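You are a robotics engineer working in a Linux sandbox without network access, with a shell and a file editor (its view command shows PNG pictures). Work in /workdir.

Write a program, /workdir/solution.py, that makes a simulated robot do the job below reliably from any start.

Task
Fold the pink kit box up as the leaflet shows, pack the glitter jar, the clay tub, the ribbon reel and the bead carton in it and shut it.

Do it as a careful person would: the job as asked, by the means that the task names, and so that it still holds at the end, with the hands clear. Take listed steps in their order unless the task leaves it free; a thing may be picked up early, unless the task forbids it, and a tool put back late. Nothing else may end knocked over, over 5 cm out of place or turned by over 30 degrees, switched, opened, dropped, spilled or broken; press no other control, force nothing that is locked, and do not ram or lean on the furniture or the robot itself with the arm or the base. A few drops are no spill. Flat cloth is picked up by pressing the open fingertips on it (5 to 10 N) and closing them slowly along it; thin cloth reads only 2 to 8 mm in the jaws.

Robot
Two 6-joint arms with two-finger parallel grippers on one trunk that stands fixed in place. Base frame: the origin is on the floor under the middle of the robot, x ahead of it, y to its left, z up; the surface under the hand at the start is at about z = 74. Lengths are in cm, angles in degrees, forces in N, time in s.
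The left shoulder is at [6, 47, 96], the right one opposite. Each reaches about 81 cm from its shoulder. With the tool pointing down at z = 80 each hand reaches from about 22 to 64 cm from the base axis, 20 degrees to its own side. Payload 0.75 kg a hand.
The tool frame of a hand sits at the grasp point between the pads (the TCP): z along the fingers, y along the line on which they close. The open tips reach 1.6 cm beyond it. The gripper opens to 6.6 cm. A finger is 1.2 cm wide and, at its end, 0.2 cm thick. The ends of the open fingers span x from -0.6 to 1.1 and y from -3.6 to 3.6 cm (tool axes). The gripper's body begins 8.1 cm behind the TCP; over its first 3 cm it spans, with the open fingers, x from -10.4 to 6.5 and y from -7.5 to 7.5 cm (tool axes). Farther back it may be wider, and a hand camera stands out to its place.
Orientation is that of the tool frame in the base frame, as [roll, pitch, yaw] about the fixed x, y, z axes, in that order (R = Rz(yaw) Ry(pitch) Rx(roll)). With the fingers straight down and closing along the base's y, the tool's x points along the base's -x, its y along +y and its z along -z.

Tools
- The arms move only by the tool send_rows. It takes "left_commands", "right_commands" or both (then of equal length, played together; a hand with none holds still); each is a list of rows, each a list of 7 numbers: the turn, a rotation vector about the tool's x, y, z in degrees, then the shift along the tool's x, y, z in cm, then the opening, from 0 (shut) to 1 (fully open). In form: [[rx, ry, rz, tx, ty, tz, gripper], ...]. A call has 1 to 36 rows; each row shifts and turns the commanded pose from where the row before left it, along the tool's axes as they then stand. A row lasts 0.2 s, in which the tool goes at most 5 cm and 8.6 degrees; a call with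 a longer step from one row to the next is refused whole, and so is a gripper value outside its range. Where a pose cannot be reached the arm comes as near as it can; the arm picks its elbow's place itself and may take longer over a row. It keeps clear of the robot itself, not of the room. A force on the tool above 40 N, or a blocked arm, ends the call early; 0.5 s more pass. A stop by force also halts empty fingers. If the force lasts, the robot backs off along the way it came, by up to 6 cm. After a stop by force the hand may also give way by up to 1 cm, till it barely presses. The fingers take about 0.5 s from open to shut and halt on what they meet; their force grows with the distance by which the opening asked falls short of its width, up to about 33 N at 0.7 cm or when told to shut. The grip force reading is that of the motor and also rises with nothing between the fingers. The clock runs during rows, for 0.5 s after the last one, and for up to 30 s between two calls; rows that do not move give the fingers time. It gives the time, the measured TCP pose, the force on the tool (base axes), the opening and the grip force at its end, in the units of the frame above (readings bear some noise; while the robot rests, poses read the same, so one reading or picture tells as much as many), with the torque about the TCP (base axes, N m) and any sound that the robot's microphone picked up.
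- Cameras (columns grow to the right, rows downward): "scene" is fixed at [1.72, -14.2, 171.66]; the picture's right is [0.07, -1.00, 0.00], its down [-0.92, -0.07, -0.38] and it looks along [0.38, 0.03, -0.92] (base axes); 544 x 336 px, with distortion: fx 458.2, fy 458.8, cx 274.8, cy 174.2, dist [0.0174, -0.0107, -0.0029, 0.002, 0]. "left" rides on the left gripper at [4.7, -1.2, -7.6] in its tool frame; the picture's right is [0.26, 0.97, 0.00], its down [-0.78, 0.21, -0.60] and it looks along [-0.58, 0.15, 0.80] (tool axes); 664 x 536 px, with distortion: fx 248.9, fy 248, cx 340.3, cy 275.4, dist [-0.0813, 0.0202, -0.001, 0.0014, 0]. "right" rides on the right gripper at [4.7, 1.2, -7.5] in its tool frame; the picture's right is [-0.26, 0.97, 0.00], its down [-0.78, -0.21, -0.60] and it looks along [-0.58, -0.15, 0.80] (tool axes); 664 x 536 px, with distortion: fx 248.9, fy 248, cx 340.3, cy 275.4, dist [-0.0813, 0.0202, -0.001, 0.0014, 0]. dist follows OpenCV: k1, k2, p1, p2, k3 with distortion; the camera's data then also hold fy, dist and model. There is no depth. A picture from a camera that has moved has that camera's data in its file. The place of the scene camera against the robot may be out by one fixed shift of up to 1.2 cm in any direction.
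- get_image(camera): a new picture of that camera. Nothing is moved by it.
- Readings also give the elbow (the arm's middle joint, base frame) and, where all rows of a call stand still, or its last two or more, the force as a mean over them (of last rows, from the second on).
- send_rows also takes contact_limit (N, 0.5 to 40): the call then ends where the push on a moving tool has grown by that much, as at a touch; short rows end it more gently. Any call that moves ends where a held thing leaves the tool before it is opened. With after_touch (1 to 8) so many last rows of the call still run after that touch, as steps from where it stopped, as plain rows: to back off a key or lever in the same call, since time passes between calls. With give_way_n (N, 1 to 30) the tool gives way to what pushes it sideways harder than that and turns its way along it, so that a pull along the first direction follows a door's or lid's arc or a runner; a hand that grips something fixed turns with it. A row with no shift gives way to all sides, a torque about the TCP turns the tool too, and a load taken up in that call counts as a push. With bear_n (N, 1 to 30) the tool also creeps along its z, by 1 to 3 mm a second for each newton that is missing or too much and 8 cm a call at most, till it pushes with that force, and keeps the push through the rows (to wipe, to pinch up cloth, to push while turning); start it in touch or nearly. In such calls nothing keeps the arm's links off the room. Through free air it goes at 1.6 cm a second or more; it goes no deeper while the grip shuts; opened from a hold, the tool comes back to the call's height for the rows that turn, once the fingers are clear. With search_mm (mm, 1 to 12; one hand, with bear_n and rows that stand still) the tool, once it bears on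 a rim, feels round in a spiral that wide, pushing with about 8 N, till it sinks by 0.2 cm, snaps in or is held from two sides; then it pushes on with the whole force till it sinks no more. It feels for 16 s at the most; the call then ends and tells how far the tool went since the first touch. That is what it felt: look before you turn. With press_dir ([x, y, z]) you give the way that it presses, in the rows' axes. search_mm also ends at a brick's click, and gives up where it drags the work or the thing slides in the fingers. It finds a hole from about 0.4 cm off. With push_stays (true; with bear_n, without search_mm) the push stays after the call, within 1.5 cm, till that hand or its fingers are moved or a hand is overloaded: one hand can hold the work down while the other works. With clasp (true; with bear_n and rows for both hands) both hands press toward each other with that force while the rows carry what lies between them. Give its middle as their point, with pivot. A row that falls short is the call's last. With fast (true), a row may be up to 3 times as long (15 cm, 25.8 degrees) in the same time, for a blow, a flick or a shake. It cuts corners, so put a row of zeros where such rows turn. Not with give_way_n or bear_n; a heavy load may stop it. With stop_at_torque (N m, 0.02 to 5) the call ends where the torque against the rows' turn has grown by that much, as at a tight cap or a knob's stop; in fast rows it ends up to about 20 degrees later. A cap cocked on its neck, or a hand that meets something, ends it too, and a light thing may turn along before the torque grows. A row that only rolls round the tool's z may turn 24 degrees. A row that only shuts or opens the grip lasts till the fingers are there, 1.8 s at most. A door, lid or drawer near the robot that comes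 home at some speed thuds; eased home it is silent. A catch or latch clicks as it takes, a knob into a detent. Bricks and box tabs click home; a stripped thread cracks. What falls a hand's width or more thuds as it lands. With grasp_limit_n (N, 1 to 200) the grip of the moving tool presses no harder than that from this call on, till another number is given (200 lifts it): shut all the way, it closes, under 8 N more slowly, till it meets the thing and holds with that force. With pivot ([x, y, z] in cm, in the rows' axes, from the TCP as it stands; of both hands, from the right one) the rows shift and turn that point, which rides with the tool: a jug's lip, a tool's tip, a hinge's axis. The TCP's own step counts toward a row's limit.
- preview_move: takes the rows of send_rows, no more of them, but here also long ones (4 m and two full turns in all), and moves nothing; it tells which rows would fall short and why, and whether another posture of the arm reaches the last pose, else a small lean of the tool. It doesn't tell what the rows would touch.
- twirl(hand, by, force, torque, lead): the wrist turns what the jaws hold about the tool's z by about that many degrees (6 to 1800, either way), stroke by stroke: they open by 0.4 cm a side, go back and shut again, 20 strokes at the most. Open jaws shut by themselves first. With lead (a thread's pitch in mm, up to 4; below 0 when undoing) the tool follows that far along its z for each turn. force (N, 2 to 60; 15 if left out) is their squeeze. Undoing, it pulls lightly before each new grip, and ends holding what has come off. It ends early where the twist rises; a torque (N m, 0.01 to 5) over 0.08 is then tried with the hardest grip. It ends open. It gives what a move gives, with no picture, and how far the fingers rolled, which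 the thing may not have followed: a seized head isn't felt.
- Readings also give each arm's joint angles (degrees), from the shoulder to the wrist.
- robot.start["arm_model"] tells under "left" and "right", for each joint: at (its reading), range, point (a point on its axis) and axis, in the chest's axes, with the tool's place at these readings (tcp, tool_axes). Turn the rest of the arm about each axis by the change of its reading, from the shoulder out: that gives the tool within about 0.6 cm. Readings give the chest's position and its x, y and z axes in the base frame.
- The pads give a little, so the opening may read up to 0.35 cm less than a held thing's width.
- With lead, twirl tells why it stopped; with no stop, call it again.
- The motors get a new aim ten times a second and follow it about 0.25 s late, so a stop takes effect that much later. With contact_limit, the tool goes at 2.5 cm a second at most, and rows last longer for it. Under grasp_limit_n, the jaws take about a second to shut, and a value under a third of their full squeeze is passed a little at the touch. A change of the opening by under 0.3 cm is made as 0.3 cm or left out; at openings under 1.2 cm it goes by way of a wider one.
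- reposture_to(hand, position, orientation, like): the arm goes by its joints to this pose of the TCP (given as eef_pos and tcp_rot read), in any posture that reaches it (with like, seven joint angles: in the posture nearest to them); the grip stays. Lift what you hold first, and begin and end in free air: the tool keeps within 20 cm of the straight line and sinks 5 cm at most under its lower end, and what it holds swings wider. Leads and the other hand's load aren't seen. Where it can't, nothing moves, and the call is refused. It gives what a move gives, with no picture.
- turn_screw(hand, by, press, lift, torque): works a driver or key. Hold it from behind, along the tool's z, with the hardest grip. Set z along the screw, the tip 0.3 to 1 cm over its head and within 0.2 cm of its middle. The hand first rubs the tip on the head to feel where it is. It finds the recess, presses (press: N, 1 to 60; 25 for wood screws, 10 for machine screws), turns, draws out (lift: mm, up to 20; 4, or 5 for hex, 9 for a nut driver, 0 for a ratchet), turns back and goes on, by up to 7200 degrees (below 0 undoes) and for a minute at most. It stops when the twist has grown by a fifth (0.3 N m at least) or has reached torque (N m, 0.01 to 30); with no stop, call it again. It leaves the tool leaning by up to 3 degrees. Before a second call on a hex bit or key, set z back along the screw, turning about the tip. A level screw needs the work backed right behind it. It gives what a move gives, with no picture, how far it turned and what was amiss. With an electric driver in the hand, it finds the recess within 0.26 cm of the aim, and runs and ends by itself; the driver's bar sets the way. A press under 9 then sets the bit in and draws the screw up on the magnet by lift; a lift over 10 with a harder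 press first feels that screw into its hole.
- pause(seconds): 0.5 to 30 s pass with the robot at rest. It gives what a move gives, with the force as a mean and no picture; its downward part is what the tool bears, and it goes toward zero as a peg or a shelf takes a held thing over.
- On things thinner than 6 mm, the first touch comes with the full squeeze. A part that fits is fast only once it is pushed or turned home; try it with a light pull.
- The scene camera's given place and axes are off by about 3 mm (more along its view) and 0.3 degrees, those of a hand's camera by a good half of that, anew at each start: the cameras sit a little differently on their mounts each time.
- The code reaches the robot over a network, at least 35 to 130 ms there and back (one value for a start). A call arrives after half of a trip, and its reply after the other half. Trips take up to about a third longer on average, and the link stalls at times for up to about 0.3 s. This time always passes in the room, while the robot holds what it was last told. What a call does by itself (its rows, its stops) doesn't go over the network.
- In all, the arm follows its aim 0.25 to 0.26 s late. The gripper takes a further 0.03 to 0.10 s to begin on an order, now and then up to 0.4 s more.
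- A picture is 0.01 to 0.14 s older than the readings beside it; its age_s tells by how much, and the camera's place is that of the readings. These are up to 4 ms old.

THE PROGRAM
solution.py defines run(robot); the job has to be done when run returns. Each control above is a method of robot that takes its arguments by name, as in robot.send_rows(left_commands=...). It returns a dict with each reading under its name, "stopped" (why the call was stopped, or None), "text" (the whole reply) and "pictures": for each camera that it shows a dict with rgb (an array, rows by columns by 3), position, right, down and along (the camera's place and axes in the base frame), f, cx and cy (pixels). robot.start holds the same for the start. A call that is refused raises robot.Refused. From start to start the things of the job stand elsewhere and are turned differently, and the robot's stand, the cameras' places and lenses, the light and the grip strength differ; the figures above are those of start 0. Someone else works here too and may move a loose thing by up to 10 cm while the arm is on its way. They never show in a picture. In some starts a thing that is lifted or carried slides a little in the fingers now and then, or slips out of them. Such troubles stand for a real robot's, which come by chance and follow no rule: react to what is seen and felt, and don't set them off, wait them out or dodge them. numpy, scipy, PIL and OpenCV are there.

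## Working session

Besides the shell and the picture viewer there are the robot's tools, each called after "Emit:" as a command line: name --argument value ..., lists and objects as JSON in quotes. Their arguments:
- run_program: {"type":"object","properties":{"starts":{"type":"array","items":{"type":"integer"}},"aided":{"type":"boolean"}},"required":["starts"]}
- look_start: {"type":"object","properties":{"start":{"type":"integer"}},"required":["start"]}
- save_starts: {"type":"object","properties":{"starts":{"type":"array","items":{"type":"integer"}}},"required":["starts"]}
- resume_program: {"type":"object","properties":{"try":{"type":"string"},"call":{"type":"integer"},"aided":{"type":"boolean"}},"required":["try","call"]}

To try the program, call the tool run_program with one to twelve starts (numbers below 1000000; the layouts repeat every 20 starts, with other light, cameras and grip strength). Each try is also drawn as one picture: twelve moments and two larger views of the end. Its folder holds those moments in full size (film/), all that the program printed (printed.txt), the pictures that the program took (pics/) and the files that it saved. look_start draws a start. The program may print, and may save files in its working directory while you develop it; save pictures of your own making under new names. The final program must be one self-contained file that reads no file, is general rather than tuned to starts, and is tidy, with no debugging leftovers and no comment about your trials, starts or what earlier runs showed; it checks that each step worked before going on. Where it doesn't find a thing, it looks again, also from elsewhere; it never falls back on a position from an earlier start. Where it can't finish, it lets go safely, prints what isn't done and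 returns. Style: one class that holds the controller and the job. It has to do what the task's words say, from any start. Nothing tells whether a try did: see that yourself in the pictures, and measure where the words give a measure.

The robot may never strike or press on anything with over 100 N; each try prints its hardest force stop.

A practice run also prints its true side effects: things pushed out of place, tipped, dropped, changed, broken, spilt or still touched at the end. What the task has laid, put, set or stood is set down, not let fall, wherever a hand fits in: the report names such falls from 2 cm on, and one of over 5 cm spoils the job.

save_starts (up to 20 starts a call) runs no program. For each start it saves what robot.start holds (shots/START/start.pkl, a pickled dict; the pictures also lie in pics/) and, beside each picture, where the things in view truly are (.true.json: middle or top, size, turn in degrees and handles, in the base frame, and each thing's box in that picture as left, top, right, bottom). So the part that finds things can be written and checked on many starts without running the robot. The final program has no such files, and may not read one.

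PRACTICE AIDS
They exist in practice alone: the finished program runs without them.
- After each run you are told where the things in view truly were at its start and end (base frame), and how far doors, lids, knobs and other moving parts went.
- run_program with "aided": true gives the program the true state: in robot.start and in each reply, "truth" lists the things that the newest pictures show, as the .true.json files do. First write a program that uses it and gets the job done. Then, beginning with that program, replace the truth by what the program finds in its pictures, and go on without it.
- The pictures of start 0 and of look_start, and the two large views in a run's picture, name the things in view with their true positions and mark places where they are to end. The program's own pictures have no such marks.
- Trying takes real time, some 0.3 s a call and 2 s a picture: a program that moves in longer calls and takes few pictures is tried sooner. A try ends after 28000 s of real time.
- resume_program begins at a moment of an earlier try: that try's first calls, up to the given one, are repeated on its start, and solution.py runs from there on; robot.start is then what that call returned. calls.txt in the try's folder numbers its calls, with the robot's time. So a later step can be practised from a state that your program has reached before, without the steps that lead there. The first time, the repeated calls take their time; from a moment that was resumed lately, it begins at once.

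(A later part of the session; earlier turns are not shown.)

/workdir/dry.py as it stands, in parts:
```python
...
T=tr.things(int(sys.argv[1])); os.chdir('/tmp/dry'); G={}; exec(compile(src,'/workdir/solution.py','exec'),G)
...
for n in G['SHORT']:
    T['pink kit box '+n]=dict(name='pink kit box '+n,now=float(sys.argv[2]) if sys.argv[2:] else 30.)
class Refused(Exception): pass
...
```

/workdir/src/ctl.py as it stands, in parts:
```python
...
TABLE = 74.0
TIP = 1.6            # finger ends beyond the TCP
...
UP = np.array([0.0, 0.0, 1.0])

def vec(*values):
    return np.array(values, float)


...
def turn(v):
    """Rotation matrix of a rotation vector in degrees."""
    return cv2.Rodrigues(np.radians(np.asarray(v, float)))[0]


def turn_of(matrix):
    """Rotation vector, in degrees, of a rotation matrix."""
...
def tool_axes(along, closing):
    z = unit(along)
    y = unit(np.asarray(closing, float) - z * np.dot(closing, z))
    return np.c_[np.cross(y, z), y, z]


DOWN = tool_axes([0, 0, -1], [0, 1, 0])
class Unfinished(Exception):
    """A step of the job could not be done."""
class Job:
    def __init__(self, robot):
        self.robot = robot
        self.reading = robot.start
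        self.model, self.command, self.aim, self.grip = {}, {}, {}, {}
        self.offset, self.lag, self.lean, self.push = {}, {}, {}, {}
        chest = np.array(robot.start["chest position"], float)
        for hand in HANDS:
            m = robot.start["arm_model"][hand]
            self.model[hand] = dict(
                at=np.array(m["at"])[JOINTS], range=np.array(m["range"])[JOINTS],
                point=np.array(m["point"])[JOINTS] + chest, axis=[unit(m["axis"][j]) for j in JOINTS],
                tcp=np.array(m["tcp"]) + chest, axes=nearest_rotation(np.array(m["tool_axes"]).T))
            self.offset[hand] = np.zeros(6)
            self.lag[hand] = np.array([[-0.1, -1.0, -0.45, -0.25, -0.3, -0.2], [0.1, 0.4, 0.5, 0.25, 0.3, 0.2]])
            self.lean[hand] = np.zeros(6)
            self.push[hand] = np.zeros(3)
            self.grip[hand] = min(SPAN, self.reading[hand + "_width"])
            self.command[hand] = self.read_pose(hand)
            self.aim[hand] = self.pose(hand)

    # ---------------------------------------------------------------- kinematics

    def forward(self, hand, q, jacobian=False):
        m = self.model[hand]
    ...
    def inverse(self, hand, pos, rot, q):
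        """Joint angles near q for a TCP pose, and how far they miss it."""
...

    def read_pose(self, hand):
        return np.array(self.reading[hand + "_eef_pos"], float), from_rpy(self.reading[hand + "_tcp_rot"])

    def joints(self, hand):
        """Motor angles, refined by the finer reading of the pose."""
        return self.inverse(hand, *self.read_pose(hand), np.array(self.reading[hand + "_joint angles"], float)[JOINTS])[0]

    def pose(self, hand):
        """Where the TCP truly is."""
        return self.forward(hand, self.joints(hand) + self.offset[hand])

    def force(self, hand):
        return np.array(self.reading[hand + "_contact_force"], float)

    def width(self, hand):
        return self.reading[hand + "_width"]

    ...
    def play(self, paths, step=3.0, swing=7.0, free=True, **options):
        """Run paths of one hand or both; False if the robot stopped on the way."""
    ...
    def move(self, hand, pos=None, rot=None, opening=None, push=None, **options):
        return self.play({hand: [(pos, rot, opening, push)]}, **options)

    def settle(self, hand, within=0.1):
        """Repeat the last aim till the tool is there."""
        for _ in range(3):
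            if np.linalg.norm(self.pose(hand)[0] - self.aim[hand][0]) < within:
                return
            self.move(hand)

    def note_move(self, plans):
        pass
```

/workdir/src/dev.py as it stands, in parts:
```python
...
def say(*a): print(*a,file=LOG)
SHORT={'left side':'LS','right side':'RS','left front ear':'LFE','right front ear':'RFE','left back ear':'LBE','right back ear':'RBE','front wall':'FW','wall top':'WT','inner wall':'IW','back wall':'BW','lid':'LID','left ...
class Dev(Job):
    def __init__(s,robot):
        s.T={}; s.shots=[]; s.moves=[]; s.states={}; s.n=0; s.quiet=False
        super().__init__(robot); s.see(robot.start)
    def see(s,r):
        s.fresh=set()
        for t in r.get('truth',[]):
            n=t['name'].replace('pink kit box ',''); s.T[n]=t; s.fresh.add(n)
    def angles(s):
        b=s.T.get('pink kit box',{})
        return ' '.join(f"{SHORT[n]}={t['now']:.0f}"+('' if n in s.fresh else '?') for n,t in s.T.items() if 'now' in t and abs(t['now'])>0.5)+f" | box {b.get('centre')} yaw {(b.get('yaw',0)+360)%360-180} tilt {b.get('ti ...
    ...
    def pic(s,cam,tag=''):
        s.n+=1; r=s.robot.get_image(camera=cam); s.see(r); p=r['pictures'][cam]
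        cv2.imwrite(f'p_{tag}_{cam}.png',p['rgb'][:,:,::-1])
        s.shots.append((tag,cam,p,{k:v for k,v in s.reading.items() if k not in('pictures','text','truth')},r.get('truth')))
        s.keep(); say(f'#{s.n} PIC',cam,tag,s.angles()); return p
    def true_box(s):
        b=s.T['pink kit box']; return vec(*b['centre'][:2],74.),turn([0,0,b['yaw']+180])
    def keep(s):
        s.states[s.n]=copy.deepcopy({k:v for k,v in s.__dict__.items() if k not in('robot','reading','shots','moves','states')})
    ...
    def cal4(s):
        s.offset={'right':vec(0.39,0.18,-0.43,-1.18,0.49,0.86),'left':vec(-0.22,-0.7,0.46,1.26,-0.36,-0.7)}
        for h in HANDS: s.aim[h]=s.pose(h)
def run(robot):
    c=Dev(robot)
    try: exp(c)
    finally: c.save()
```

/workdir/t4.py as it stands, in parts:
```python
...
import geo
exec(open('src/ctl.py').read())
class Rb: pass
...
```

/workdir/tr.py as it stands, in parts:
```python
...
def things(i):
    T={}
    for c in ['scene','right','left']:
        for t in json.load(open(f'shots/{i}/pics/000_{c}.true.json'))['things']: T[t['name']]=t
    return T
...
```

```bash
cd /workdir && python3 - <<'E'
s=open('src/ctl.py').read()
s=s.replace('''def vec(*values):''','''# The blank, flat, about the middle of its base: x across it, y toward the front wall, z = 0 inside the card.
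HALF = 0.15          # half the card's thickness
CREASES = {          # panel: parent, a point of its crease, the way it points when flat, its length
    "side+": ("base", (8.65, 0), (1, 0), 4.51), "side-": ("base", (-8.65, 0), (-1, 0), 4.51),
    "front ear+": ("side+", (10.96, 7.35), (0, 1), 5.96), "front ear-": ("side-", (-10.96, 7.35), (0, 1), 5.96),
    "back ear+": ("side+", (10.96, -7.35), (0, -1), 5.18), "back ear-": ("side-", (-10.96, -7.35), (0, -1), 5.18),
    "front": ("base", (0, 7.65), (0, 1), 4.51), "top": ("front", (0, 12.16), (0, 1), 0.69),
    "inner": ("top", (0, 12.85), (0, 1), 4.4), "back": ("base", (0, -7.65), (0, -1), 4.49),
    "lid": ("back", (0, -12.14), (0, -1), 14.26), "flap": ("lid", (0, -26.4), (0, -1), 3.72),
    "wing+": ("lid", (8.2, -20.5), (1, 0), 3.7), "wing-": ("lid", (-8.2, -20.5), (-1, 0), 3.7)}


def vec(*values):''',1)
s=s.replace('''            self.aim[hand] = self.pose(hand)

''','''            self.aim[hand] = self.pose(hand)
        self.origin, self.axes = np.zeros(3), np.eye(3)
        self.angle = dict.fromkeys(CREASES, 0.0)

''',1)
s=s.replace('''    def read_pose(self, hand):''','''    def posture(self, hand, pos, rot):
        """The arm's usual joint angles for a TCP pose; None where it cannot be reached."""
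        model = self.model[hand]
        reach = pos - 19.5 * rot[:, 2] - model["point"][1]
        here = self.joints(hand)
        away = self.forward(hand, here)
        away = away[0] - 19.5 * away[1][:, 2] - model["point"][1]
        q = vec(here[0] + np.degrees(np.arctan2(reach[1], reach[0]) - np.arctan2(away[1], away[0])), 25, 75, 0, 70, 0)
        q[5] = turn_of(self.forward(hand, q)[1].T @ rot)[2]
        q, miss = self.inverse(hand, pos, rot, q)
        q = (q + 180) % 360 - 180
        return q if miss < 0.05 and self.margin(hand, q) > 1 else None

    def margin(self, hand, q):
        """How far the nearest joint is from its end."""
        limits, motor = self.model[hand]["range"], q - self.offset[hand]
        return min((motor - limits[:, 0]).min(), (limits[:, 1] - motor).min())

    def ease(self, hand, stops):
        """The least margin of the joints along a path; below zero where it cannot be followed."""
        q = self.posture(hand, *stops[0][:2])
        if q is None:
            return -1.0
        least = 30.0
        for pos, rot, *_ in stops:
            q, miss = self.inverse(hand, pos, rot, q)
            least = min(least, self.margin(hand, q) - 1 if miss < 0.05 else -1.0)
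        return least

    def read_pose(self, hand):''',1)
s=s.replace('''    def settle(self, hand''','''    def route(self, hand, pos, rot, opening=None, height=9.0):
        """Stops that lead up to a height over the table, across, and down to a pose."""
        target = self.posture(hand, pos, rot)
        if target is None:
            raise Unfinished(f"the {hand} hand cannot reach {np.round(pos, 1)}")
        (p0, r0), q0 = self.aim[hand], self.joints(hand) + self.offset[hand]
        start, end = (vec(*p[:2], max(p[2], TABLE + TIP + height)) for p in (p0, pos))
        stops = [(start, r0)] if start[2] > p0[2] else []
        count = int(max(np.linalg.norm(end - start) / 4.0, abs(target - q0).max() / 7.5)) + 1
        for s in np.arange(1, count + 1) / count:
            stops.append((start + s * (end - start), self.forward(hand, q0 + s * (target - q0))[1], opening))
        return stops + ([(pos, rot, opening)] if end[2] > pos[2] else [])

    def travel(self, hand, pos, rot, opening=None, height=9.0):
        return self.play({hand: self.route(hand, pos, rot, opening, height)}, step=4.2, swing=8.2)

    def settle(self, hand''',1)
s=s.replace('''    def note_move(self, plans):''','''    # ---------------------------------------------------------------- the box as a chain of panels

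    def frame(self, panel, angles=None):
        """Rotation and shift that take a panel from the flat blank to where it is."""
        if panel == "base":
            return self.axes, self.origin
        parent, point, out, _ = CREASES[panel]
        rot, shift = self.frame(parent, angles)
        point, step = vec(*point, 0), turn(np.cross(vec(*out, 0), UP) * {**self.angle, **(angles or {})}[panel])
        return rot @ step, shift + rot @ (point - step @ point)

    def spot(self, panel, x, y, z=0.0, angles=None):
        rot, shift = self.frame(panel, angles)
        return rot @ vec(x, y, z) + shift

    def crease(self, panel, along=0.0):
        """A point of a panel's crease, the way the flat panel points, and the way it folds."""
        parent, point, out, _ = CREASES[panel]
        rot, shift = self.frame(parent)
        point = vec(*point, 0) + along * vec(abs(out[1]), abs(out[0]), 0)
        return rot @ point + shift, rot @ vec(*out, 0), rot[:, 2]

    def note_move(self, plans):''',1)
open('src/ctl.py','w').write(s)
s=open('src/dev.py').read()
s=s.replace("    def keep(s):","""    def sync(s):
        o,B=s.true_box(); s.origin,s.axes=o+UP*HALF,B
        for n,k in NAMES.items():
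            if n in s.T: s.angle[k]=s.T[n]['now']
    def keep(s):""")
s=s.replace("class Dev(Job):","""NAMES={'left side':'side+','right side':'side-','left front ear':'front ear+','right front ear':'front ear-','left back ear':'back ear+','right back ear':'back ear-','front wall':'front','wall top':'top','inner wall':'inner','back wall':'back','lid':'lid','left lid wing':'wing+','right lid wing':'wing-','lid flap':'flap'}
class Dev(Job):""")
s=s.replace("c=Dev(robot)","c=Work(robot)")
open('src/dev.py','w').write(s)
E
cp ex.py ex_old.py
cat > ex.py <<'E'
def cs(a): return np.cos(np.radians(a)), np.sin(np.radians(a))
class Work(Dev):
    def look(c,tag=''):
        c.sync(); say('LOOK',tag,c.angles())
    def pause(c,t):
        c.reading=c.robot.pause(seconds=t); c.note_move({'right':0})
    def straddle(c,panel,along,flip):
        H,u,n=c.crease(panel,along); ax=np.cross(u,n); R0=tool_axes(-n,u*flip)
        def at(x,z,lean,w,ask=None,push=0):
            R=turn(ax*lean)@R0
            return H+u*x+n*z+R@vec(0,flip*w/2,-TIP),R,w if ask is None else ask,-n*push
        return at
    def best(c,h,make,options=(1,-1)):
        q0=c.joints(h); res=[]
        for o in options:
            path=make(o); e=c.ease(h,path)
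            if e>0: res.append((min(e,15)-abs(c.posture(h,*path[0][:2])-q0).max()/60,o))
            say('   option',o,round(e,1))
        if not res: raise Unfinished('no way')
        return max(res,key=lambda r:r[0])[1]
    def slide(c,h,vecs):
        p,R=c.aim[h]; c.move(h,p+vecs,R,free=False)
    def drag(c,x,y,yaw=0):
        h='right'; c.look(); at=c.spot('base',0,-3,HALF); R=tool_axes(-UP,-c.axes[:,0])
        c.travel(h,at+UP*(TIP+3),R,6.); c.move(h,at+UP*(TIP+.5),step=1.5); P=-UP*12
        c.move(h,at+UP*TIP,push=P,free=False)
        B=turn([0,0,yaw]); c.move(h,vec(x,y,TABLE+2*HALF+TIP)+B@vec(0,-3,0),tool_axes(-UP,-B[:,0]),push=P,free=False,step=1,swing=3)
        c.slide(h,UP*4); c.look('dragged')
    def start_side(c,s,top=36,hold=0,lim=24):
        h='right'; panel='side'+s
        def make(f):
            at=c.straddle(panel,-8.5,f); return [at(-.6,3,-1.5,5.6),at(.3,-HALF,top,4)]
        at=c.straddle(panel,-8.5,c.best(h,make))
        c.travel(h,*at(-.6,3,-1.5,5.6)[:3]); c.move(h,*at(-.6,.6,-1.5,5.6),step=1)
        c.move(h,*at(-.6,HALF,-1.5,5.6,push=8),free=False)
        c.move(h,*at(.3,0,-1,4.0,3.3,push=8),free=False,grasp_limit_n=6,step=.1)
        c.move(h,*at(.3,-HALF,0,4.0,3.3,push=12),free=False)
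        c.move(h,*at(.3,-HALF,0,4.0,3.2,push=12),free=False,grasp_limit_n=lim)
        for a in range(12,top+1,6):
            c.move(h,*at(.3,-HALF,a,4.0,3.2,push=10),free=False,swing=4)
        if hold: c.pause(hold)
        c.move(h,*at(.3,-HALF,a*.4,4.0,3.2,push=4),free=False)
        c.move(h,*at(0,.6,a*.4,5.2),free=False); c.move(h,*at(0,4,0,5.6),free=False)
        c.look('started')
    def gather_path(c,panel,along,flip,top,press,most=30):
        at=c.straddle(panel,along,flip); L=CREASES[panel][3]; a0=c.angle[panel]
        edge=lambda a:vec(L*cs(a)[0]+HALF*cs(a)[1],L*cs(a)[1]-HALF*cs(a)[0])
        d=6.15-edge(a0)[0]; inner=vec(-d,HALF); hook=edge(a0)[1]+HALF; path=[]
        for a in list(np.arange(a0,top-3,6.))+[top]:
            e=edge(a)-inner; D=np.linalg.norm(e)
            lean=min(np.degrees(np.arctan2(e[1],e[0])-np.arcsin(min(1,hook/D))),np.interp(a,[50,80,110],[20,20,most]))
            w=e@cs(lean)-0.08*(e@cs(lean+90))
            path.append(at(-d,HALF,lean,w,w-np.interp(a,[20,60],[.6,.1]),press))
        return at,d,path
    def gather(c,h,panel,along,top,press=20,lim=10,hold=0):
        flip=c.best(h,lambda f:c.gather_path(panel,along,f,top,press)[2])
        at,d,path=c.gather_path(panel,along,flip,top,press)
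        c.travel(h,*at(-d,5.5,-3,6.6)[:3]); c.move(h,*at(-d,.7,-3,6.6),step=1.2)
        c.move(h,*at(-d,HALF,-3,6.6,push=press),free=False,step=.3)
        c.play({h:path[:1]},free=False,grasp_limit_n=lim,step=.1)
        for k in range(1,len(path),3): c.play({h:path[k:k+3]},free=False)
        if hold: c.pause(hold)
        c.play({h:[at(-d,HALF,15,6.4,push=press/2),at(-d,1,15,6.4),at(-d,5.5,5,6.4)]},free=False)
        c.look('gathered')
    def over_path(c,panel,along,flip,top,press,r=2.7):
        at=c.straddle(panel,along,flip); L=CREASES[panel][3]; a0=c.angle[panel]
        edge=lambda a,r=L:vec(r*cs(a)[0]+HALF*cs(a)[1],r*cs(a)[1]-HALF*cs(a)[0])
        d=min(5.0,6.0-edge(a0)[0]); inner=vec(-d,HALF); path=[]
        e=edge(top,r)-inner; last=np.degrees(np.arctan2(e[1],e[0]))
        for a in list(np.arange(a0,top-3,8.))+[top]:
            lean=np.interp(a,[a0,115],[0,last])
            if a-90<lean-4.5:
                e=edge(a)-inner; w=e@cs(lean)-0.08*(e@cs(lean+90))
            else:
                nrm=vec(cs(a)[1],-cs(a)[0]); w=(HALF-inner@nrm)/(vec(*cs(lean))@nrm)
            path.append(at(-d,HALF,lean,w,w-.1,press))
        return at,d,path,last
    def overfold(c,h,panel,along,top,press=15,lim=15,hold=10):
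        flip=c.best(h,lambda f:c.over_path(panel,along,f,top,press)[2])
        at,d,path,last=c.over_path(panel,along,flip,top,press)
        c.travel(h,*at(-d,5.5,0,6.6)[:3]); c.move(h,*at(-d,.7,0,6.6),step=1.2)
        c.move(h,*at(-d,HALF,0,6.6,push=press),free=False,step=.3)
        kw=dict(grasp_limit_n=lim)
        for k in range(0,len(path),4): c.play({h:path[k:k+4]},free=False,**kw); kw={}
        if hold: c.pause(hold)
        c.play({h:[at(-d,HALF,20,6.4,push=press/2),at(-d,1,15,6.4),at(-d,5.5,5,6.4)]},free=False)
        c.look('overfolded')
E
cat > e.py <<'E'
def exp(c):
    c.cal4(); c.move('left',[30,25,95],DOWN); c.move('right',[25,-48,100],DOWN); c.pic('scene','s')
    c.drag(37.5,-14)
    for s in '-+':
        c.start_side(s)
        c.gather('right','side'+s,-1,110)
        c.overfold('right','side'+s,-1,144)
    c.travel('right',vec(25,-48,100),DOWN); c.pic('scene','e')
E
./mk && python3 dry.py 4 12; grep option /tmp/dry/log.txt | head -20
```

```text
   option 1 30.0
   option -1 29.5
   option 1 27.8
   option -1 21.5
   option 1 -32.3
   option -1 -32.3Traceback (most recent call last):
  File "/workdir/dry.py", line 27, in <module>
    G['run'](R()); print('dry ok')
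    ~~~~~~~~^^^^^
  File "/workdir/solution.py", line 344, in run
    try: exp(c)
         ~~~^^^
  File "/workdir/solution.py", line 439, in exp
    c.overfold('right','side'+s,-1,144)
    ~~~~~~~~~~^^^^^^^^^^^^^^^^^^^^^^^^^
  File "/workdir/solution.py", line 424, in overfold
    flip=c.best(h,lambda f:c.over_path(panel,along,f,top,press)[2])
  File "/workdir/solution.py", line 364, in best
    if not res: raise Unfinished('no way')
                ^^^^^^^^^^^^^^^^^^^^^^^^^^
Unfinished: no way
```

```bash
cd /workdir && cat > off.py <<'E'
import pickle,sys,os,numpy as np
def load(start=4):
    src=open('/workdir/solution.py').read(); st=pickle.load(open(f'/workdir/shots/{start}/start.pkl','rb'))
    cwd=os.getcwd(); os.makedirs('/tmp/dry',exist_ok=True); os.chdir('/tmp/dry'); G={}; exec(compile(src,'/workdir/solution.py','exec'),G); os.chdir(cwd)
    class R: pass
    r=R(); r.start=st
    c=G['Work' if 'Work' in G else 'Job'](r); return c,G
def qs(c,h,path):
    q=c.posture(h,*path[0][:2])
    if q is None: return None
    out=[]
    for p in path:
        q,m=c.inverse(h,p[0],p[1],q); out.append(np.r_[q,m])
    return np.array(out)
E
python3 - <<'E'
from off import *
c,G=load(); globals().update(G)
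for cx,cy in ((37.5,-14),(37.5,-21)):
  c.origin=vec(cx,cy,74.15)
  for s in '-+':
    c.angle['side'+s]=56
    for al in (-5,0,5):
        at,d,path,last=c.over_path('side'+s,al,1,144,10)
        print(cx,cy,s,al,round(d,1),round(last),qs(c,'right',path)[-1].round())
        L=qs(c,'left',path)
        if L is not None: print('     left',L[-1].round())
E
```

```text
37.5 -14 - -5 3.4 51 [ 33.  55.  75.  25.  95. -65.   0.]
37.5 -14 - 0 3.4 51 [ 38.  60.  64.  29.  99. -59.   0.]
37.5 -14 - 5 3.4 51 [ 42.  68.  49.  32. 104. -52.   0.]
37.5 -14 + -5 3.4 51 [  54.   37.  119. -106.   41.  241.    0.]
37.5 -14 + 0 3.4 51 [ 58.  41. 110. -94.  41. 231.   0.]
37.5 -14 + 5 3.4 51 [ 61.  45.  98. -84.  43. 221.   0.]
37.5 -21 - -5 3.4 51 [ 26.  50.  87.  20.  91. -72.   0.]
37.5 -21 - 0 3.4 51 [ 32.  54.  79.  24.  93. -67.   0.]
37.5 -21 - 5 3.4 51 [ 36.  58.  69.  28.  97. -62.   0.]
37.5 -21 + -5 3.4 51 [  46.   34.  131. -123.   42.  254.    0.]
37.5 -21 + 0 3.4 51 [  52.   36.  123. -111.   41.  245.    0.]
37.5 -21 + 5 3.4 51 [ 56.  39. 114. -99.  41. 235.   0.]
```

```bash
cd /workdir && sed -i 's/top,press,r=2.7/top,press,r=2.05/' ex.py && sed -i "s/    T\['pink kit box '+n\]=dict(name='pink kit box '+n,now=float(sys.argv\[2\]) if sys.argv\[2:\] else 30.)/    T['pink kit box '+n]=dict(name='pink kit box '+n,now=float(sys.argv[2]) if sys.argv[2:] else 30.)/" dry.py && ./mk && python3 dry.py 4 50; grep option /tmp/dry/log.txt | head -20
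```

```text
dry ok
   option 1 30.0
   option -1 29.5
   option 1 30.0
   option -1 23.7
   option 1 20.5
   option -1 20.5
   option 1 -32.9
   option -1 30.0
   option 1 23.3
   option -1 23.3
   option 1 -38.6
   option -1 24.6
```

Emit:
run_program --starts '[4]' --aided true

```text
start 4: the program crashed; ended at 43 s after 33 calls; force stops 2, the hardest at 54 N; side effects: none; picture: runs/020_start4/film.png
truly, at the start (base frame, cm): pink kit box middle [35.5, -13.9, 74.1], turned -180.0 degrees; glitter jar middle [39.1, 19.3, 76.5], turned -94.0 degrees; pink kit box inside top [35.5, -14.1, 74.3], turned -180.0 degrees; clay tub middle [38.5, 11.3, 76.4], turned -94.0 degrees; ribbon reel middle [29.1, 20.0, 75.9], turned -94.0 degrees; bead carton middle [28.5, 12.1, 76.0], turned -94.0 degrees; kit goods board middle [33.8, 15.7, 74.4], turned -94.0 degrees; pink kit box right side middle [24.6, -14.0, 74.1], turned to 0.0 degrees (shut 90.0, open 0.0); pink kit box right front ear middle [24.5, -3.8, 74.1], turned to -0.0 degrees (shut 90.0, open 0.0); pink kit box front wall middle [35.4, -4.0, 74.1], turned to -0.0 degrees (shut 90.0, open 0.0); pink kit box inner wall middle [35.4, 1.2, 74.1], turned to 0.0 degrees (shut 90.0, open 0.0); pink kit box wall top middle [35.4, -1.4, 74.1], turned to -0.0 degrees (shut 90.0, open 0.0); pink kit box right back ear middle [24.6, -23.8, 74.1], turned to 0.0 degrees (shut 90.0, open 0.0); pink kit box back wall middle [35.5, -23.8, 74.1], turned to -0.0 degrees (shut 90.0, open 0.0); pink kit box left side middle [46.4, -13.8, 74.1], turned to 0.0 degrees (shut 90.0, open 0.0); pink kit box left front ear middle [46.3, -3.6, 74.1], turned to -0.0 degrees (shut 90.0, open 0.0)
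truly, at the end (base frame, cm): pink kit box middle [37.1, -12.8, 74.1], turned -180.0 degrees; glitter jar middle [39.1, 19.3, 76.5], turned -94.0 degrees; pink kit box inside top [37.1, -13.0, 74.3], turned -180.0 degrees; clay tub middle [38.5, 11.3, 76.4], turned -94.0 degrees; ribbon reel middle [29.1, 20.0, 75.9], turned -94.0 degrees; bead carton middle [28.5, 12.1, 76.0], turned -94.0 degrees; pink kit box right side middle [26.2, -12.9, 74.2], turned to 0.3 degrees (shut 90.0, open 0.0); pink kit box right back ear middle [26.3, -22.8, 74.2], turned to 0.2 degrees (shut 90.0, open 0.0); pink kit box right front ear middle [26.2, -2.8, 74.2], turned to 0.1 degrees (shut 90.0, open 0.0); pink kit box back wall middle [37.2, -22.8, 74.2], turned to 0.0 degrees (shut 90.0, open 0.0); pink kit box front wall middle [37.1, -2.9, 74.2], turned to 0.2 degrees (shut 90.0, open 0.0); pink kit box wall top middle [37.0, -0.3, 74.2], turned to 0.0 degrees (shut 90.0, open 0.0); pink kit box right lid wing middle [27.4, -32.5, 74.2], turned to 0.0 degrees (shut 90.0, open 0.0); pink kit box inner wall middle [37.0, 2.2, 74.2], turned to -0.0 degrees (shut 90.0, open 0.0); pink kit box left side middle [48.1, -12.8, 74.2], turned to 0.0 degrees (shut 90.0, open 0.0); pink kit box lid middle [37.3, -32.2, 74.2], turned to -0.0 degrees (shut 90.0, open 0.0)
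truly, parts that move: pink kit box right side turns from 90 (shut) to 0 (open) degrees: 0 at the start, 0 to 0.3 on the way, 0.3 at the end; pink kit box right front ear turns from 90 (shut) to 0 (open) degrees: -0 at the start, -0 to 0.1 on the way, 0.1 at the end; pink kit box front wall turns from 90 (shut) to 0 (open) degrees: -0 at the start, -0 to 0.2 on the way, 0.2 at the end; pink kit box inner wall turns from 90 (shut) to 0 (open) degrees: 0 at the start, 0 to 0 on the way, -0 at the end; pink kit box wall top turns from 90 (shut) to 0 (open) degrees: -0 at the start, -0 to -0 on the way, 0 at the end; pink kit box right back ear turns from 90 (shut) to 0 (open) degrees: 0 at the start, 0 to 3.3 on the way, 0.2 at the end; pink kit box back wall turns from 90 (shut) to 0 (open) degrees: -0 at the start, -0 to -0 on the way, 0 at the end; pink kit box left side turns from 90 (shut) to 0 (open) degrees: 0 at the start, 0 to 0 on the way, 0 at the end
Traceback (most recent call last):
  File "solution.py", line 344, in run
    try: exp(c)
         ~~~^^^
  File "solution.py", line 439, in exp
    c.overfold('right','side'+s,-1,144)
    ~~~~~~~~~~^^^^^^^^^^^^^^^^^^^^^^^^^
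  File "solution.py", line 424, in overfold
    flip=c.best(h,lambda f:c.over_path(panel,along,f,top,press)[2])
  File "solution.py", line 364, in best
    if not res: raise Unfinished('no way')
                ^^^^^^^^^^^^^^^^^^^^^^^^^^
<run_path>.Unfinished: no way
```

```bash
cd /workdir && ./lg 020 | grep -v option | cut -c1-190
```

```text
#1 t=1.6 l at [30. 24.79 95.26] err [0. -0.21 0.26] [-0.5 -0.2 -0.2] F [4.5 -4.1 -0.2] w 6.61 0.1 ||| box [35.5 -13.9 74.1] yaw 0.0 tilt 0
#2 t=5.0 r at [24.88 -47.82 100.07] err [-0.12 0.18 0.07] [1.2 -0.6 -0.2] F [2.2 -0.3 2.3] w 6.61 0.0 ||| box [35.5 -13.9 74.1] yaw 0.0 tilt 0
#3 PIC scene s | box [35.5 -13.9 74.1] yaw 0.0 tilt 0
LOOK | box [35.5 -13.9 74.1] yaw 0.0 tilt 0
#4 t=10.1 r at [35.57 -16.81 79.12] err [0.07 0.09 0.22] [-0.1 -0.1 0.3] F [2.1 0.8 2.3] w 5.99 0.0 ||| box [35.5 -13.9 74.1] yaw 0.0 tilt 0
#5 t=11.0 r at [35.5 -16.76 76.31] err [0. 0.14 -0.09] [-0.1 -0.1 0.3] F [0.4 0.6 2.6] w 5.99 0.1 ||| box [35.5 -13.9 74.1] yaw 0.0 tilt 0
#6 t=11.8 r at [35.39 -16.88 75.86] err [-0.11 0.02 -0.04] [-0.4 0.1 0.2] F [-1.7 -2.1 20.2] w 5.94 0.1 ||| box [35.5 -13.9 74.1] yaw 0.0 tilt 0
#7 t=13.0 r at [36.61 -16.36 75.88] err [-0.89 0.64 -0.02] [-0.8 0.5 0.5] F [-10.4 -5.6 19.0] w 5.88 0.1 ||| box [36.6 -13.3 74.1] yaw 0.0 tilt 0
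#8 t=14.0 r at [37.31 -16.71 79.61] err [-0.19 0.29 -0.29] [-0.5 0.1 0.2] F [-0.1 1.1 -3.6] w 5.99 0.1 ||| box [36.7 -13.4 74.2] yaw 0.0 tilt 0
LOOK dragged | box [36.7 -13.4 74.2] yaw 0.0 tilt 0
#9 t=16.2 r at [25.38 -21.8 78.41] err [-0.43 0.1 -0.26] [0.1 -0.4 0.4] F [0.8 0.1 1.8] w 5.6 0.1 ||| box [36.7 -13.4 74.2] yaw 0.0 tilt 0
#10 t=17.5 r at [25.52 -21.54 76.36] err [-0.29 0.36 0.08] [-0.1 -0. 1. ] F [-1.5 -2.0 1.1] w 5.6 0.2 ||| box [36.7 -13.4 74.2] yaw 0.0 tilt 0
#11 t=18.3 r at [25.51 -21.73 75.79] err [-0.3 0.17 -0.04] [-0.1 0.3 0.9] F [-0.3 0.3 12.5] w 5.57 0.1 ||| box [36.7 -13.4 74.2] yaw 0.0 tilt 0
#12 t=19.5 r at [25.81 -21.73 75.81] err [0.09 0.17 0.09] [0.1 -0.5 0.9] F [1.7 -1.9 10.1] w 4.45 8.2 ||| box [36.5 -13.4 74.2] yaw 0.0 tilt 0
#13 t=20.3 r at [25.9 -21.7 75.84] err [0.15 0.2 0.24] [-0.2 -0.1 0.8] F [-3.0 -6.1 19.7] w 4.4 5.6 ||| box [36.5 -13.4 74.2] yaw 0.0 tilt 0
#14 t=21.7 r at [25.8 -21.71 75.82] err [0.05 0.19 0.22] [-0.1 -0.1 0.6] F [-1.2 -1.5 22.7] w 4.14 21.4 ||| box [36.5 -13.4 74.2] yaw 0.0 tilt 0
#15 t=22.8 r at [26.19 -21.74 75.89] err [0.07 0.16 -0.09] [-0.4 -0.7 1.2] F [-2.1 -3.2 5.2] w 3.22 0.0 ||| box [36.4 -13.3 74.2] yaw 0.0 tilt 0
#16 t=23.8 r at [26.41 -21.72 76.04] err [0.07 0.18 -0.1 ] [-0.4 -0.6 1.4] F [-2.7 -2.1 7.6] w 3.19 0.1 ||| box [36.4 -13.3 74.2] yaw 0.0 tilt 0
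#17 t=24.8 r at [26.58 -21.72 76.18] err [0.01 0.18 -0.09] [-0.5 -1.1 1.4] F [-2.5 -2.6 10.1] w 3.16 0.1 ||RBE=2 | box [36.4 -13.3 74.2] yaw 0.0 tilt 0
#18 t=25.8 r at [26.8 -21.72 76.26] err [-0.02 0.18 -0.13] [-0.8 -1.1 1.5] F [-4.4 -2.3 11.2] w 3.14 0.0 ||RBE=3 | box [36.4 -13.3 74.1] yaw 0.0 tilt 0
#19 t=26.8 r at [27.09 -21.73 76.32] err [0.02 0.17 -0.15] [-0.7 -1.4 1.9] F [-6.1 -3.4 14.5] w 3.08 0.0 ||RBE=3 | box [36.4 -13.3 74.2] yaw 0.0 tilt 0
#20 t=28.2 r at [26.27 -21.7 76.02] err [0.05 0.2 -0.03] [0.1 0.4 0.5] F [3.9 3.3 -2.2] w 3.22 0.2 ||| box [36.3 -13.3 74.2] yaw 0.0 tilt 0
#21 t=29.0 r at [25.75 -21.5 76.94] err [-0.18 0.4 -0. ] [0.3 0.2 0.7] F [3.2 2.2 -3.4] w 5.24 0.1 ||| box [36.7 -13.2 74.2] yaw 0.0 tilt 0
#22 t=30.2 r at [25.19 -21.56 79.85] err [-0.06 0.34 0.1 ] [0.2 0.5 0.3] F [2.1 2.8 -2.2] w 5.52 0.1 ||| box [36.7 -13.2 74.2] yaw 0.0 tilt 0
LOOK started | box [36.7 -13.2 74.2] yaw 0.0 tilt 0
#23 t=31.8 r at [26.26 -14.16 81.03] err [-0.05 0.04 -0.04] [-0.2 -0. 0.6] F [0.9 -0.7 1.8] w 6.61 0.1 ||| box [36.7 -13.2 74.2] yaw 0.0 tilt 0
#24 t=33.2 r at [26.29 -14. 76.32] err [-0.02 0.2 0.04] [-0. -0. 0.] F [0.1 -0.2 3.0] w 6.61 0.0 ||| box [36.7 -13.2 74.2] yaw 0.0 tilt 0
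#25 t=34.2 r at [25.96 -14.47 75.69] err [-0.35 -0.27 -0.04] [-0.3 0.4 0.1] F [1.2 2.3 20.4] w 6.58 0.0 ["right hand out of reach approached as far as the arm can: row 2 (row 2: the arm woul
#26 t=35.0 r at [25.96 -14.47 75.69] err [-0.58 -0.27 -0.06] [-0.3 0.2 0.1] F [2.3 1.4 18.7] w 6.58 0.2 ["right hand out of reach approached as far as the arm can: row 1 (row 1: the arm woul
#27 t=36.2 r at [26.86 -14.48 76.24] err [-0.14 -0.28 -0.19] [-0.9 -1.3 1.2] F [-5.1 -5.4 35.1] w 5.4 0.0 ||| box [36.6 -13.1 74.1] yaw 0.0 tilt 0
#28 t=37.4 r at [27.24 -14.45 76.62] err [-0.26 -0.25 -0.18] [-1.7 -1.9 1.9] F [-6.9 -3.7 36.6] w 5.29 0.0 ||| box [36.6 -13.1 74.1] yaw 0.0 tilt 0
#29 t=38.6 r at [27.28 -14.42 76.64] err [-0.52 -0.22 -0.05] [-2. -1.6 2. ] F [1.8 1.5 4.5] w 5.18 0.0 ['stopped in row 3 (right hand): the force on the tool passed its limit at 40 N (the re
#30 t=39.8 r at [27.77 -14.46 76.45] err [-0.51 -0.26 -0.06] [-1.5 -1.3 2.6] F [-9.7 -6.7 26.6] w 4.09 0.1 ||| box [36.6 -13.1 74.1] yaw 0.0 tilt 0
#31 t=41.0 r at [28.37 -14.4 76.35] err [-0.53 -0.2 -0.04] [-2. -1.9 2.8] F [-10.9 -9.1 29.6] w 3.05 0.0 ||| box [36.6 -13.1 74.1] yaw 1.0 tilt 0
#32 t=42.2 r at [29.1 -14.39 76.17] err [-0.53 -0.19 -0.02] [-1.8 -2.6 3.7] F [-10.9 -7.1 31.2] w 1.85 0.1 ||| box [36.6 -13.1 74.1] yaw 1.0 tilt 0
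#33 t=43.0 r at [28.4 -14.2 76.89] err [1.76 0. -4.64] [-2.9 22.8 3.5] F [-5.9 -4.8 8.2] w 4.79 0.1 ['stopped in row 2 (right hand): the force on the tool passed its limit at 54 N (the readi
LOOK gathered | box [37.1 -12.9 74.1] yaw 0.0 tilt 0
```

```bash
cd /workdir && cat > e.py <<'E'
def exp(c):
    c.cal4(); c.move('left',[30,25,95],DOWN); c.move('right',[25,-48,100],DOWN); c.pic('scene','s'); c.look(); h='right'; c.quiet=True
    at=c.straddle('side+',-9.,-1)
    c.travel(h,*at(-.6,2,4,4.)[:3])
    for x in list(np.arange(-.5,.85,.1))+[5]:
        c.move(h,*at(x,.8,4,4.)); c.move(h,*at(x,-HALF,4,4.,push=4),free=False,step=.4)
        c.sync(); H,u,n=c.crease('side+',-9); p,R=c.pose(h); t=p+R@vec(0,c.width(h)/2,TIP)-H
        say('TRIAL',round(x,2),round(t@u,2),round(t@n+HALF,2),c.force(h)[2])
    at=c.straddle('side+',-3.,-1)
    for x in list(np.arange(-.2,.45,.1)):
        c.move(h,*at(x,.8,4,4.)); c.move(h,*at(x,-HALF,4,4.,push=4),free=False,step=.4)
        c.sync(); H,u,n=c.crease('side+',-3); p,R=c.pose(h); t=p+R@vec(0,c.width(h)/2,TIP)-H
        say('TRIAL crease',round(x,2),round(t@u,2),round(t@n+HALF,2),c.force(h)[2])
    c.move(h,*at(0,3,0,1.)); c.pic('right','a')
E
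./mk && python3 dry.py 4 0
```

```text
dry ok
```

Emit:
run_program --starts '[4]' --aided true

```text
start 4: the program ran to its end; ended at 55 s after 50 calls; force stops 0; side effects: none; picture: runs/021_start4/film.png
truly, at the start (base frame, cm): pink kit box middle [35.5, -13.9, 74.1], turned -180.0 degrees; glitter jar middle [39.1, 19.3, 76.5], turned -94.0 degrees; pink kit box inside top [35.5, -14.1, 74.3], turned -180.0 degrees; clay tub middle [38.5, 11.3, 76.4], turned -94.0 degrees; ribbon reel middle [29.1, 20.0, 75.9], turned -94.0 degrees; bead carton middle [28.5, 12.1, 76.0], turned -94.0 degrees; kit goods board middle [33.8, 15.7, 74.4], turned -94.0 degrees; pink kit box right side middle [24.6, -14.0, 74.1], turned to 0.0 degrees (shut 90.0, open 0.0); pink kit box right front ear middle [24.5, -3.8, 74.1], turned to -0.0 degrees (shut 90.0, open 0.0); pink kit box front wall middle [35.4, -4.0, 74.1], turned to -0.0 degrees (shut 90.0, open 0.0); pink kit box inner wall middle [35.4, 1.2, 74.1], turned to 0.0 degrees (shut 90.0, open 0.0); pink kit box wall top middle [35.4, -1.4, 74.1], turned to -0.0 degrees (shut 90.0, open 0.0); pink kit box right back ear middle [24.6, -23.8, 74.1], turned to 0.0 degrees (shut 90.0, open 0.0); pink kit box back wall middle [35.5, -23.8, 74.1], turned to -0.0 degrees (shut 90.0, open 0.0); pink kit box left side middle [46.4, -13.8, 74.1], turned to 0.0 degrees (shut 90.0, open 0.0); pink kit box left front ear middle [46.3, -3.6, 74.1], turned to -0.0 degrees (shut 90.0, open 0.0)
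truly, at the end (base frame, cm): pink kit box middle [33.1, -12.2, 74.2], turned -173.0 degrees; glitter jar middle [39.1, 19.3, 76.5], turned -94.0 degrees; pink kit box inside top [33.1, -12.4, 74.3], turned -173.0 degrees; clay tub middle [38.5, 11.3, 76.4], turned -94.0 degrees; ribbon reel middle [29.1, 20.0, 75.9], turned -94.0 degrees; bead carton middle [28.5, 12.1, 76.0], turned -94.0 degrees; pink kit box left back ear middle [45.1, -20.7, 74.2], turned to 0.2 degrees (shut 90.0, open 0.0); pink kit box left side middle [44.0, -10.9, 74.2], turned to -0.0 degrees (shut 90.0, open 0.0); pink kit box back wall middle [34.3, -22.1, 74.1], turned to 0.0 degrees (shut 90.0, open 0.0); pink kit box left lid wing middle [45.2, -30.5, 74.2], turned to 0.0 degrees (shut 90.0, open 0.0); pink kit box left front ear middle [42.8, -0.8, 74.2], turned to 0.0 degrees (shut 90.0, open 0.0); pink kit box lid middle [35.3, -31.4, 74.1], turned to -0.0 degrees (shut 90.0, open 0.0); pink kit box front wall middle [32.0, -2.3, 74.2], turned to -0.0 degrees (shut 90.0, open 0.0); leaflet middle [65.4, -17.8, 87.3], turned -89.0 degrees; pink kit box wall top middle [31.7, 0.2, 74.2], turned to 0.0 degrees (shut 90.0, open 0.0); pink kit box right back ear middle [23.4, -23.2, 74.2], turned to 0.0 degrees (shut 90.0, open 0.0)
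truly, parts that move: pink kit box right side turns from 90 (shut) to 0 (open) degrees: 0 at the start, 0 to 0 on the way, 0 at the end; pink kit box right front ear turns from 90 (shut) to 0 (open) degrees: -0 at the start, -0 to -0 on the way, -0 at the end; pink kit box front wall turns from 90 (shut) to 0 (open) degrees: -0 at the start, -0 to -0 on the way, -0 at the end; pink kit box inner wall turns from 90 (shut) to 0 (open) degrees: 0 at the start, 0 to 0 on the way, 0 at the end; pink kit box wall top turns from 90 (shut) to 0 (open) degrees: -0 at the start, -0 to -0 on the way, 0 at the end; pink kit box right back ear turns from 90 (shut) to 0 (open) degrees: 0 at the start, 0 to 0 on the way, 0 at the end; pink kit box back wall turns from 90 (shut) to 0 (open) degrees: -0 at the start, -0 to -0 on the way, 0 at the end; pink kit box left side turns from 90 (shut) to 0 (open) degrees: 0 at the start, 0 to 0 on the way, -0 at the end
```

```bash
cd /workdir && ./lg 021 | grep TRIAL | cut -c1-190
```

```text
TRIAL -0.5 -0.39 0.3 11.1
TRIAL -0.4 -0.46 0.29 9.7
TRIAL -0.3 -0.26 0.29 8.4
TRIAL -0.2 -0.33 0.28 9.6
TRIAL -0.1 -0.07 0.3 5.7
TRIAL -0.0 -0.11 0.31 9.8
TRIAL 0.1 0.08 0.29 11.1
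TRIAL 0.2 0.19 0.31 8.5
TRIAL 0.3 0.38 0.1 2.0
TRIAL 0.4 0.48 0.21 3.7
TRIAL 0.5 0.63 0.29 9.0
TRIAL 0.6 0.71 0.31 11.3
TRIAL 0.7 0.94 0.31 4.4
TRIAL 0.8 0.99 0.31 7.2
TRIAL 5 4.87 0.01 9.9
TRIAL crease -0.2 2.69 0.31 11.7
TRIAL crease -0.1 2.61 0.29 14.9
TRIAL crease 0.0 2.78 0.3 9.2
TRIAL crease 0.1 3.1 0.29 12.1
TRIAL crease 0.2 2.9 0.29 14.0
TRIAL crease 0.3 3.02 0.3 11.2
TRIAL crease 0.4 2.95 0.29 15.2
```

```bash
cd /workdir && python3 - <<'E'
import tr,numpy as np
for i in range(20):
    T=tr.things(i); b=T['pink kit box']; s=f"{i:2d} box {b['centre'][:2]} {(b['yaw']+360)%360-180:4.0f}"
    for n in ('leaflet','kit goods board'):
        if n in T:
            t=T[n]; a=np.radians(t['yaw']); R=np.array([[np.cos(a),-np.sin(a)],[np.sin(a),np.cos(a)]])
            C=np.array([[x*t['size'][0]/2,y*t['size'][1]/2] for x in(-1,1) for y in(-1,1)])@R.T+t['centre'][:2]
            k=np.argsort(C[:,0 if n=='leaflet' else 1])[:2]; C=C[k]; C=C[np.argsort(C[:,1 if n=='leaflet' else 0])]
            s+=f" | {n[-7:]} {np.round(C,1).tolist()}"
    print(s)
E
```

```text
 0 box [42.1, -18.5]   10 | s board [[29.0, 0.6], [48.7, 4.1]]
 1 box [34.8, -16.7]  -19 | leaflet [[50.9, -34.4], [55.3, 7.4]] | s board [[24.9, 8.3], [44.8, 9.3]]
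 2 box [34.2, -12.4]   -7
 3 box [33.4, -11.8]  -36 | s board [[23.5, 10.8], [42.9, 5.9]]
 4 box [35.5, -13.9]    0 | s board [[23.2, 7.9], [43.2, 6.5]]
 5 box [32.9, -11.6]   19
 6 box [33.5, -14.7]   13
 7 box [34.6, -15.2]  -28 | s board [[26.2, 4.8], [46.0, 7.6]]
 8 box [37.3, -12.8]   11 | s board [[24.1, 8.2], [44.0, 6.1]]
 9 box [33.4, -12.2]  -21 | s board [[23.3, 13.3], [41.7, 5.5]]
10 box [44.7, -21.9]    7 | s board [[33.8, -3.5], [53.7, -1.0]]
11 box [35.1, -15.4]   -4 | s board [[23.9, 7.7], [43.9, 8.1]]
12 box [32.2, -11.7]  -30
13 box [32.2, -17.2]    8 | s board [[26.3, 4.6], [46.1, 7.4]]
14 box [32.9, -11.7]  -16 | s board [[24.7, 9.7], [44.7, 10.1]]
15 box [35.8, -15.7]    0 | s board [[23.4, 10.9], [43.4, 9.5]]
16 box [36.3, -17.8]  -17 | s board [[25.2, 7.4], [45.1, 9.9]]
17 box [36.7, -11.3]   -8 | s board [[22.4, 13.6], [41.5, 7.7]]
18 box [30.8, -17.2]  -24 | s board [[24.8, 6.8], [44.7, 9.3]]
19 box [30.1, -13.4]   -7 | s board [[23.4, 7.6], [43.4, 8.3]]
```

```bash
cd /workdir && python3 - <<'E'
s=open('ex.py').read()
a=s.index('    def start_side'); b=s.index('    def gather_path')
s=s[:a]+'''    def start_side(c,s,along,top=40,hold=0,lim=24,w=4.1):
        h='right'; panel='side'+s
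        def maker(f):
            H,u,n=c.crease(panel,along); ax=np.cross(u,n); R0=tool_axes(-n,u*f)
            def at(x,z,lean,ask=w,push=0,inward=0):   # outer tip
                R=turn(ax*lean)@R0
                return H+u*x+n*z+R@vec(0,-f*w/2,-TIP),R,ask,-n*push-u*inward
            return at,H,u,n
        f=c.best(h,lambda f:[maker(f)[0](5,3,-6),maker(f)[0](3.3,2.6,top)])
        at,H,u,n=maker(f)
        def rep(t):
            p,R=c.pose(h); ww=c.width(h); c.sync(); H,u,n=c.crease(panel,along)
            a=p+R@vec(0,f*ww/2,TIP)-H; b=p+R@vec(0,-f*ww/2,TIP)-H
            say(f'TRIAL   {t}: got {c.angle[panel]:.1f} outer {a@u:.2f} {a[2]+HALF:.2f} inner {b@u:.2f} {b[2]+HALF:.2f} w {ww} N {c.reading[h+"_finger_force"]} F {c.force(h)}')
        c.travel(h,*at(5,3,-6)[:3]); c.move(h,*at(5,.3,-6),step=1); rep('over')
        c.move(h,*at(4.9,-HALF,-6,push=2),free=False); rep('down')
        c.move(h,*at(3.9,-HALF,-6,push=2,inward=1),free=False,step=.5); rep('pushed')
        c.move(h,*at(3.7,-HALF,0.5,push=4,inward=1.5),free=False,swing=2.5); rep('level')
        p,R=c.pose(h); x0=(p+R@vec(0,f*c.width(h)/2,TIP)-H)@u-4.32
        c.move(h,*at(x0+4.32,-HALF,.5,push=12),free=False); rep('pressed')
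        c.move(h,*at(x0+4.32,-HALF,.5,3.1,push=12),free=False,grasp_limit_n=lim); rep('squeezed')
        def on(a,ask=3.1,push=10,up=0):
            co,si=cs(a); return at(x0+.3+4.02*co,-HALF+4.02*si+up+.25*si,a,ask,push)
        for a in range(10,top+1,10):
            c.move(h,*on(a),free=False,swing=4); rep(a)
        if hold: c.pause(hold)
        c.move(h,*on(top*.35,push=2),free=False)
        c.play({h:[on(top*.35,5.0,0,.2),on(top*.35,5,0,1),on(5,5.,0,4)]},free=False)
        c.look('started')
    def clamp_wall(c,h,panel,along,depth=2.6,lean=0):
        c.look(); L=CREASES[panel][3]; H,u,n=c.crease(panel,along); co,si=cs(c.angle[panel]); d=u*co+n*si; nr=np.cross(np.cross(u,n),d)
        z=turn(nr*lean)@-d; tip=H+d*(L-depth)
        f=c.best(h,lambda f:[(tip-z*TIP,tool_axes(z,nr*f))]); R=tool_axes(z,nr*f)
        c.travel(h,tip-z*TIP+d*(depth+1.5),R,3.); c.move(h,tip-z*TIP,step=1.5); c.move(h,opening=0,grasp_limit_n=20)
        say('clamped',c.width(h))
    def place(c,x,y,yaw,panel='side+'):
        h='right'; c.clamp_wall(h,panel,-4); c.sync(); p,R=c.pose(h); B=turn([0,0,yaw])@c.axes.T
        c.move(h,vec(x,y,c.origin[2])+B@(p-c.origin),B@R,step=1.5,swing=4); c.settle(h)
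        c.move(h,opening=2.5); c.slide(h,UP*5); c.look('placed')
'''+s[b:]
open('ex.py','w').write(s)
E
cat > e.py <<'E'
def exp(c):
    c.cal4(); c.move('left',[30,25,95],DOWN); c.move('right',[25,-48,100],DOWN); c.pic('scene','s'); c.look()
    for s,al in (('+',-8.6),('-',8.6)):
        c.start_side(s,al)
        c.gather('right','side'+s,-1,110)
        c.overfold('right','side'+s,-1,144)
        if s=='+': c.place(39.5,-14,-10)
    c.travel('right',vec(25,-48,100),DOWN); c.pic('scene','e')
E
./mk && python3 dry.py 4 50
```

```text
Traceback (most recent call last):
  File "/workdir/dry.py", line 27, in <module>
    G['run'](R()); print('dry ok')
    ~~~~~~~~^^^^^
  File "/workdir/solution.py", line 344, in run
    try: exp(c)
         ~~~^^^
  File "/workdir/solution.py", line 462, in exp
    if s=='+': c.place(39.5,-14,-10)
               ~~~~~~~^^^^^^^^^^^^^^
  File "/workdir/solution.py", line 410, in place
    h='right'; c.clamp_wall(h,panel,-4); c.sync(); p,R=c.pose(h); B=turn([0,0,yaw])@c.axes.T
               ~~~~~~~~~~~~^^^^^^^^^^^^
  File "/workdir/solution.py", line 406, in clamp_wall
    f=c.best(h,lambda f:[(tip-z*TIP,tool_axes(z,nr*f))]); R=tool_axes(z,nr*f)
  File "/workdir/solution.py", line 364, in best
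    if not res: raise Unfinished('no way')
                ^^^^^^^^^^^^^^^^^^^^^^^^^^
Unfinished: no way
```

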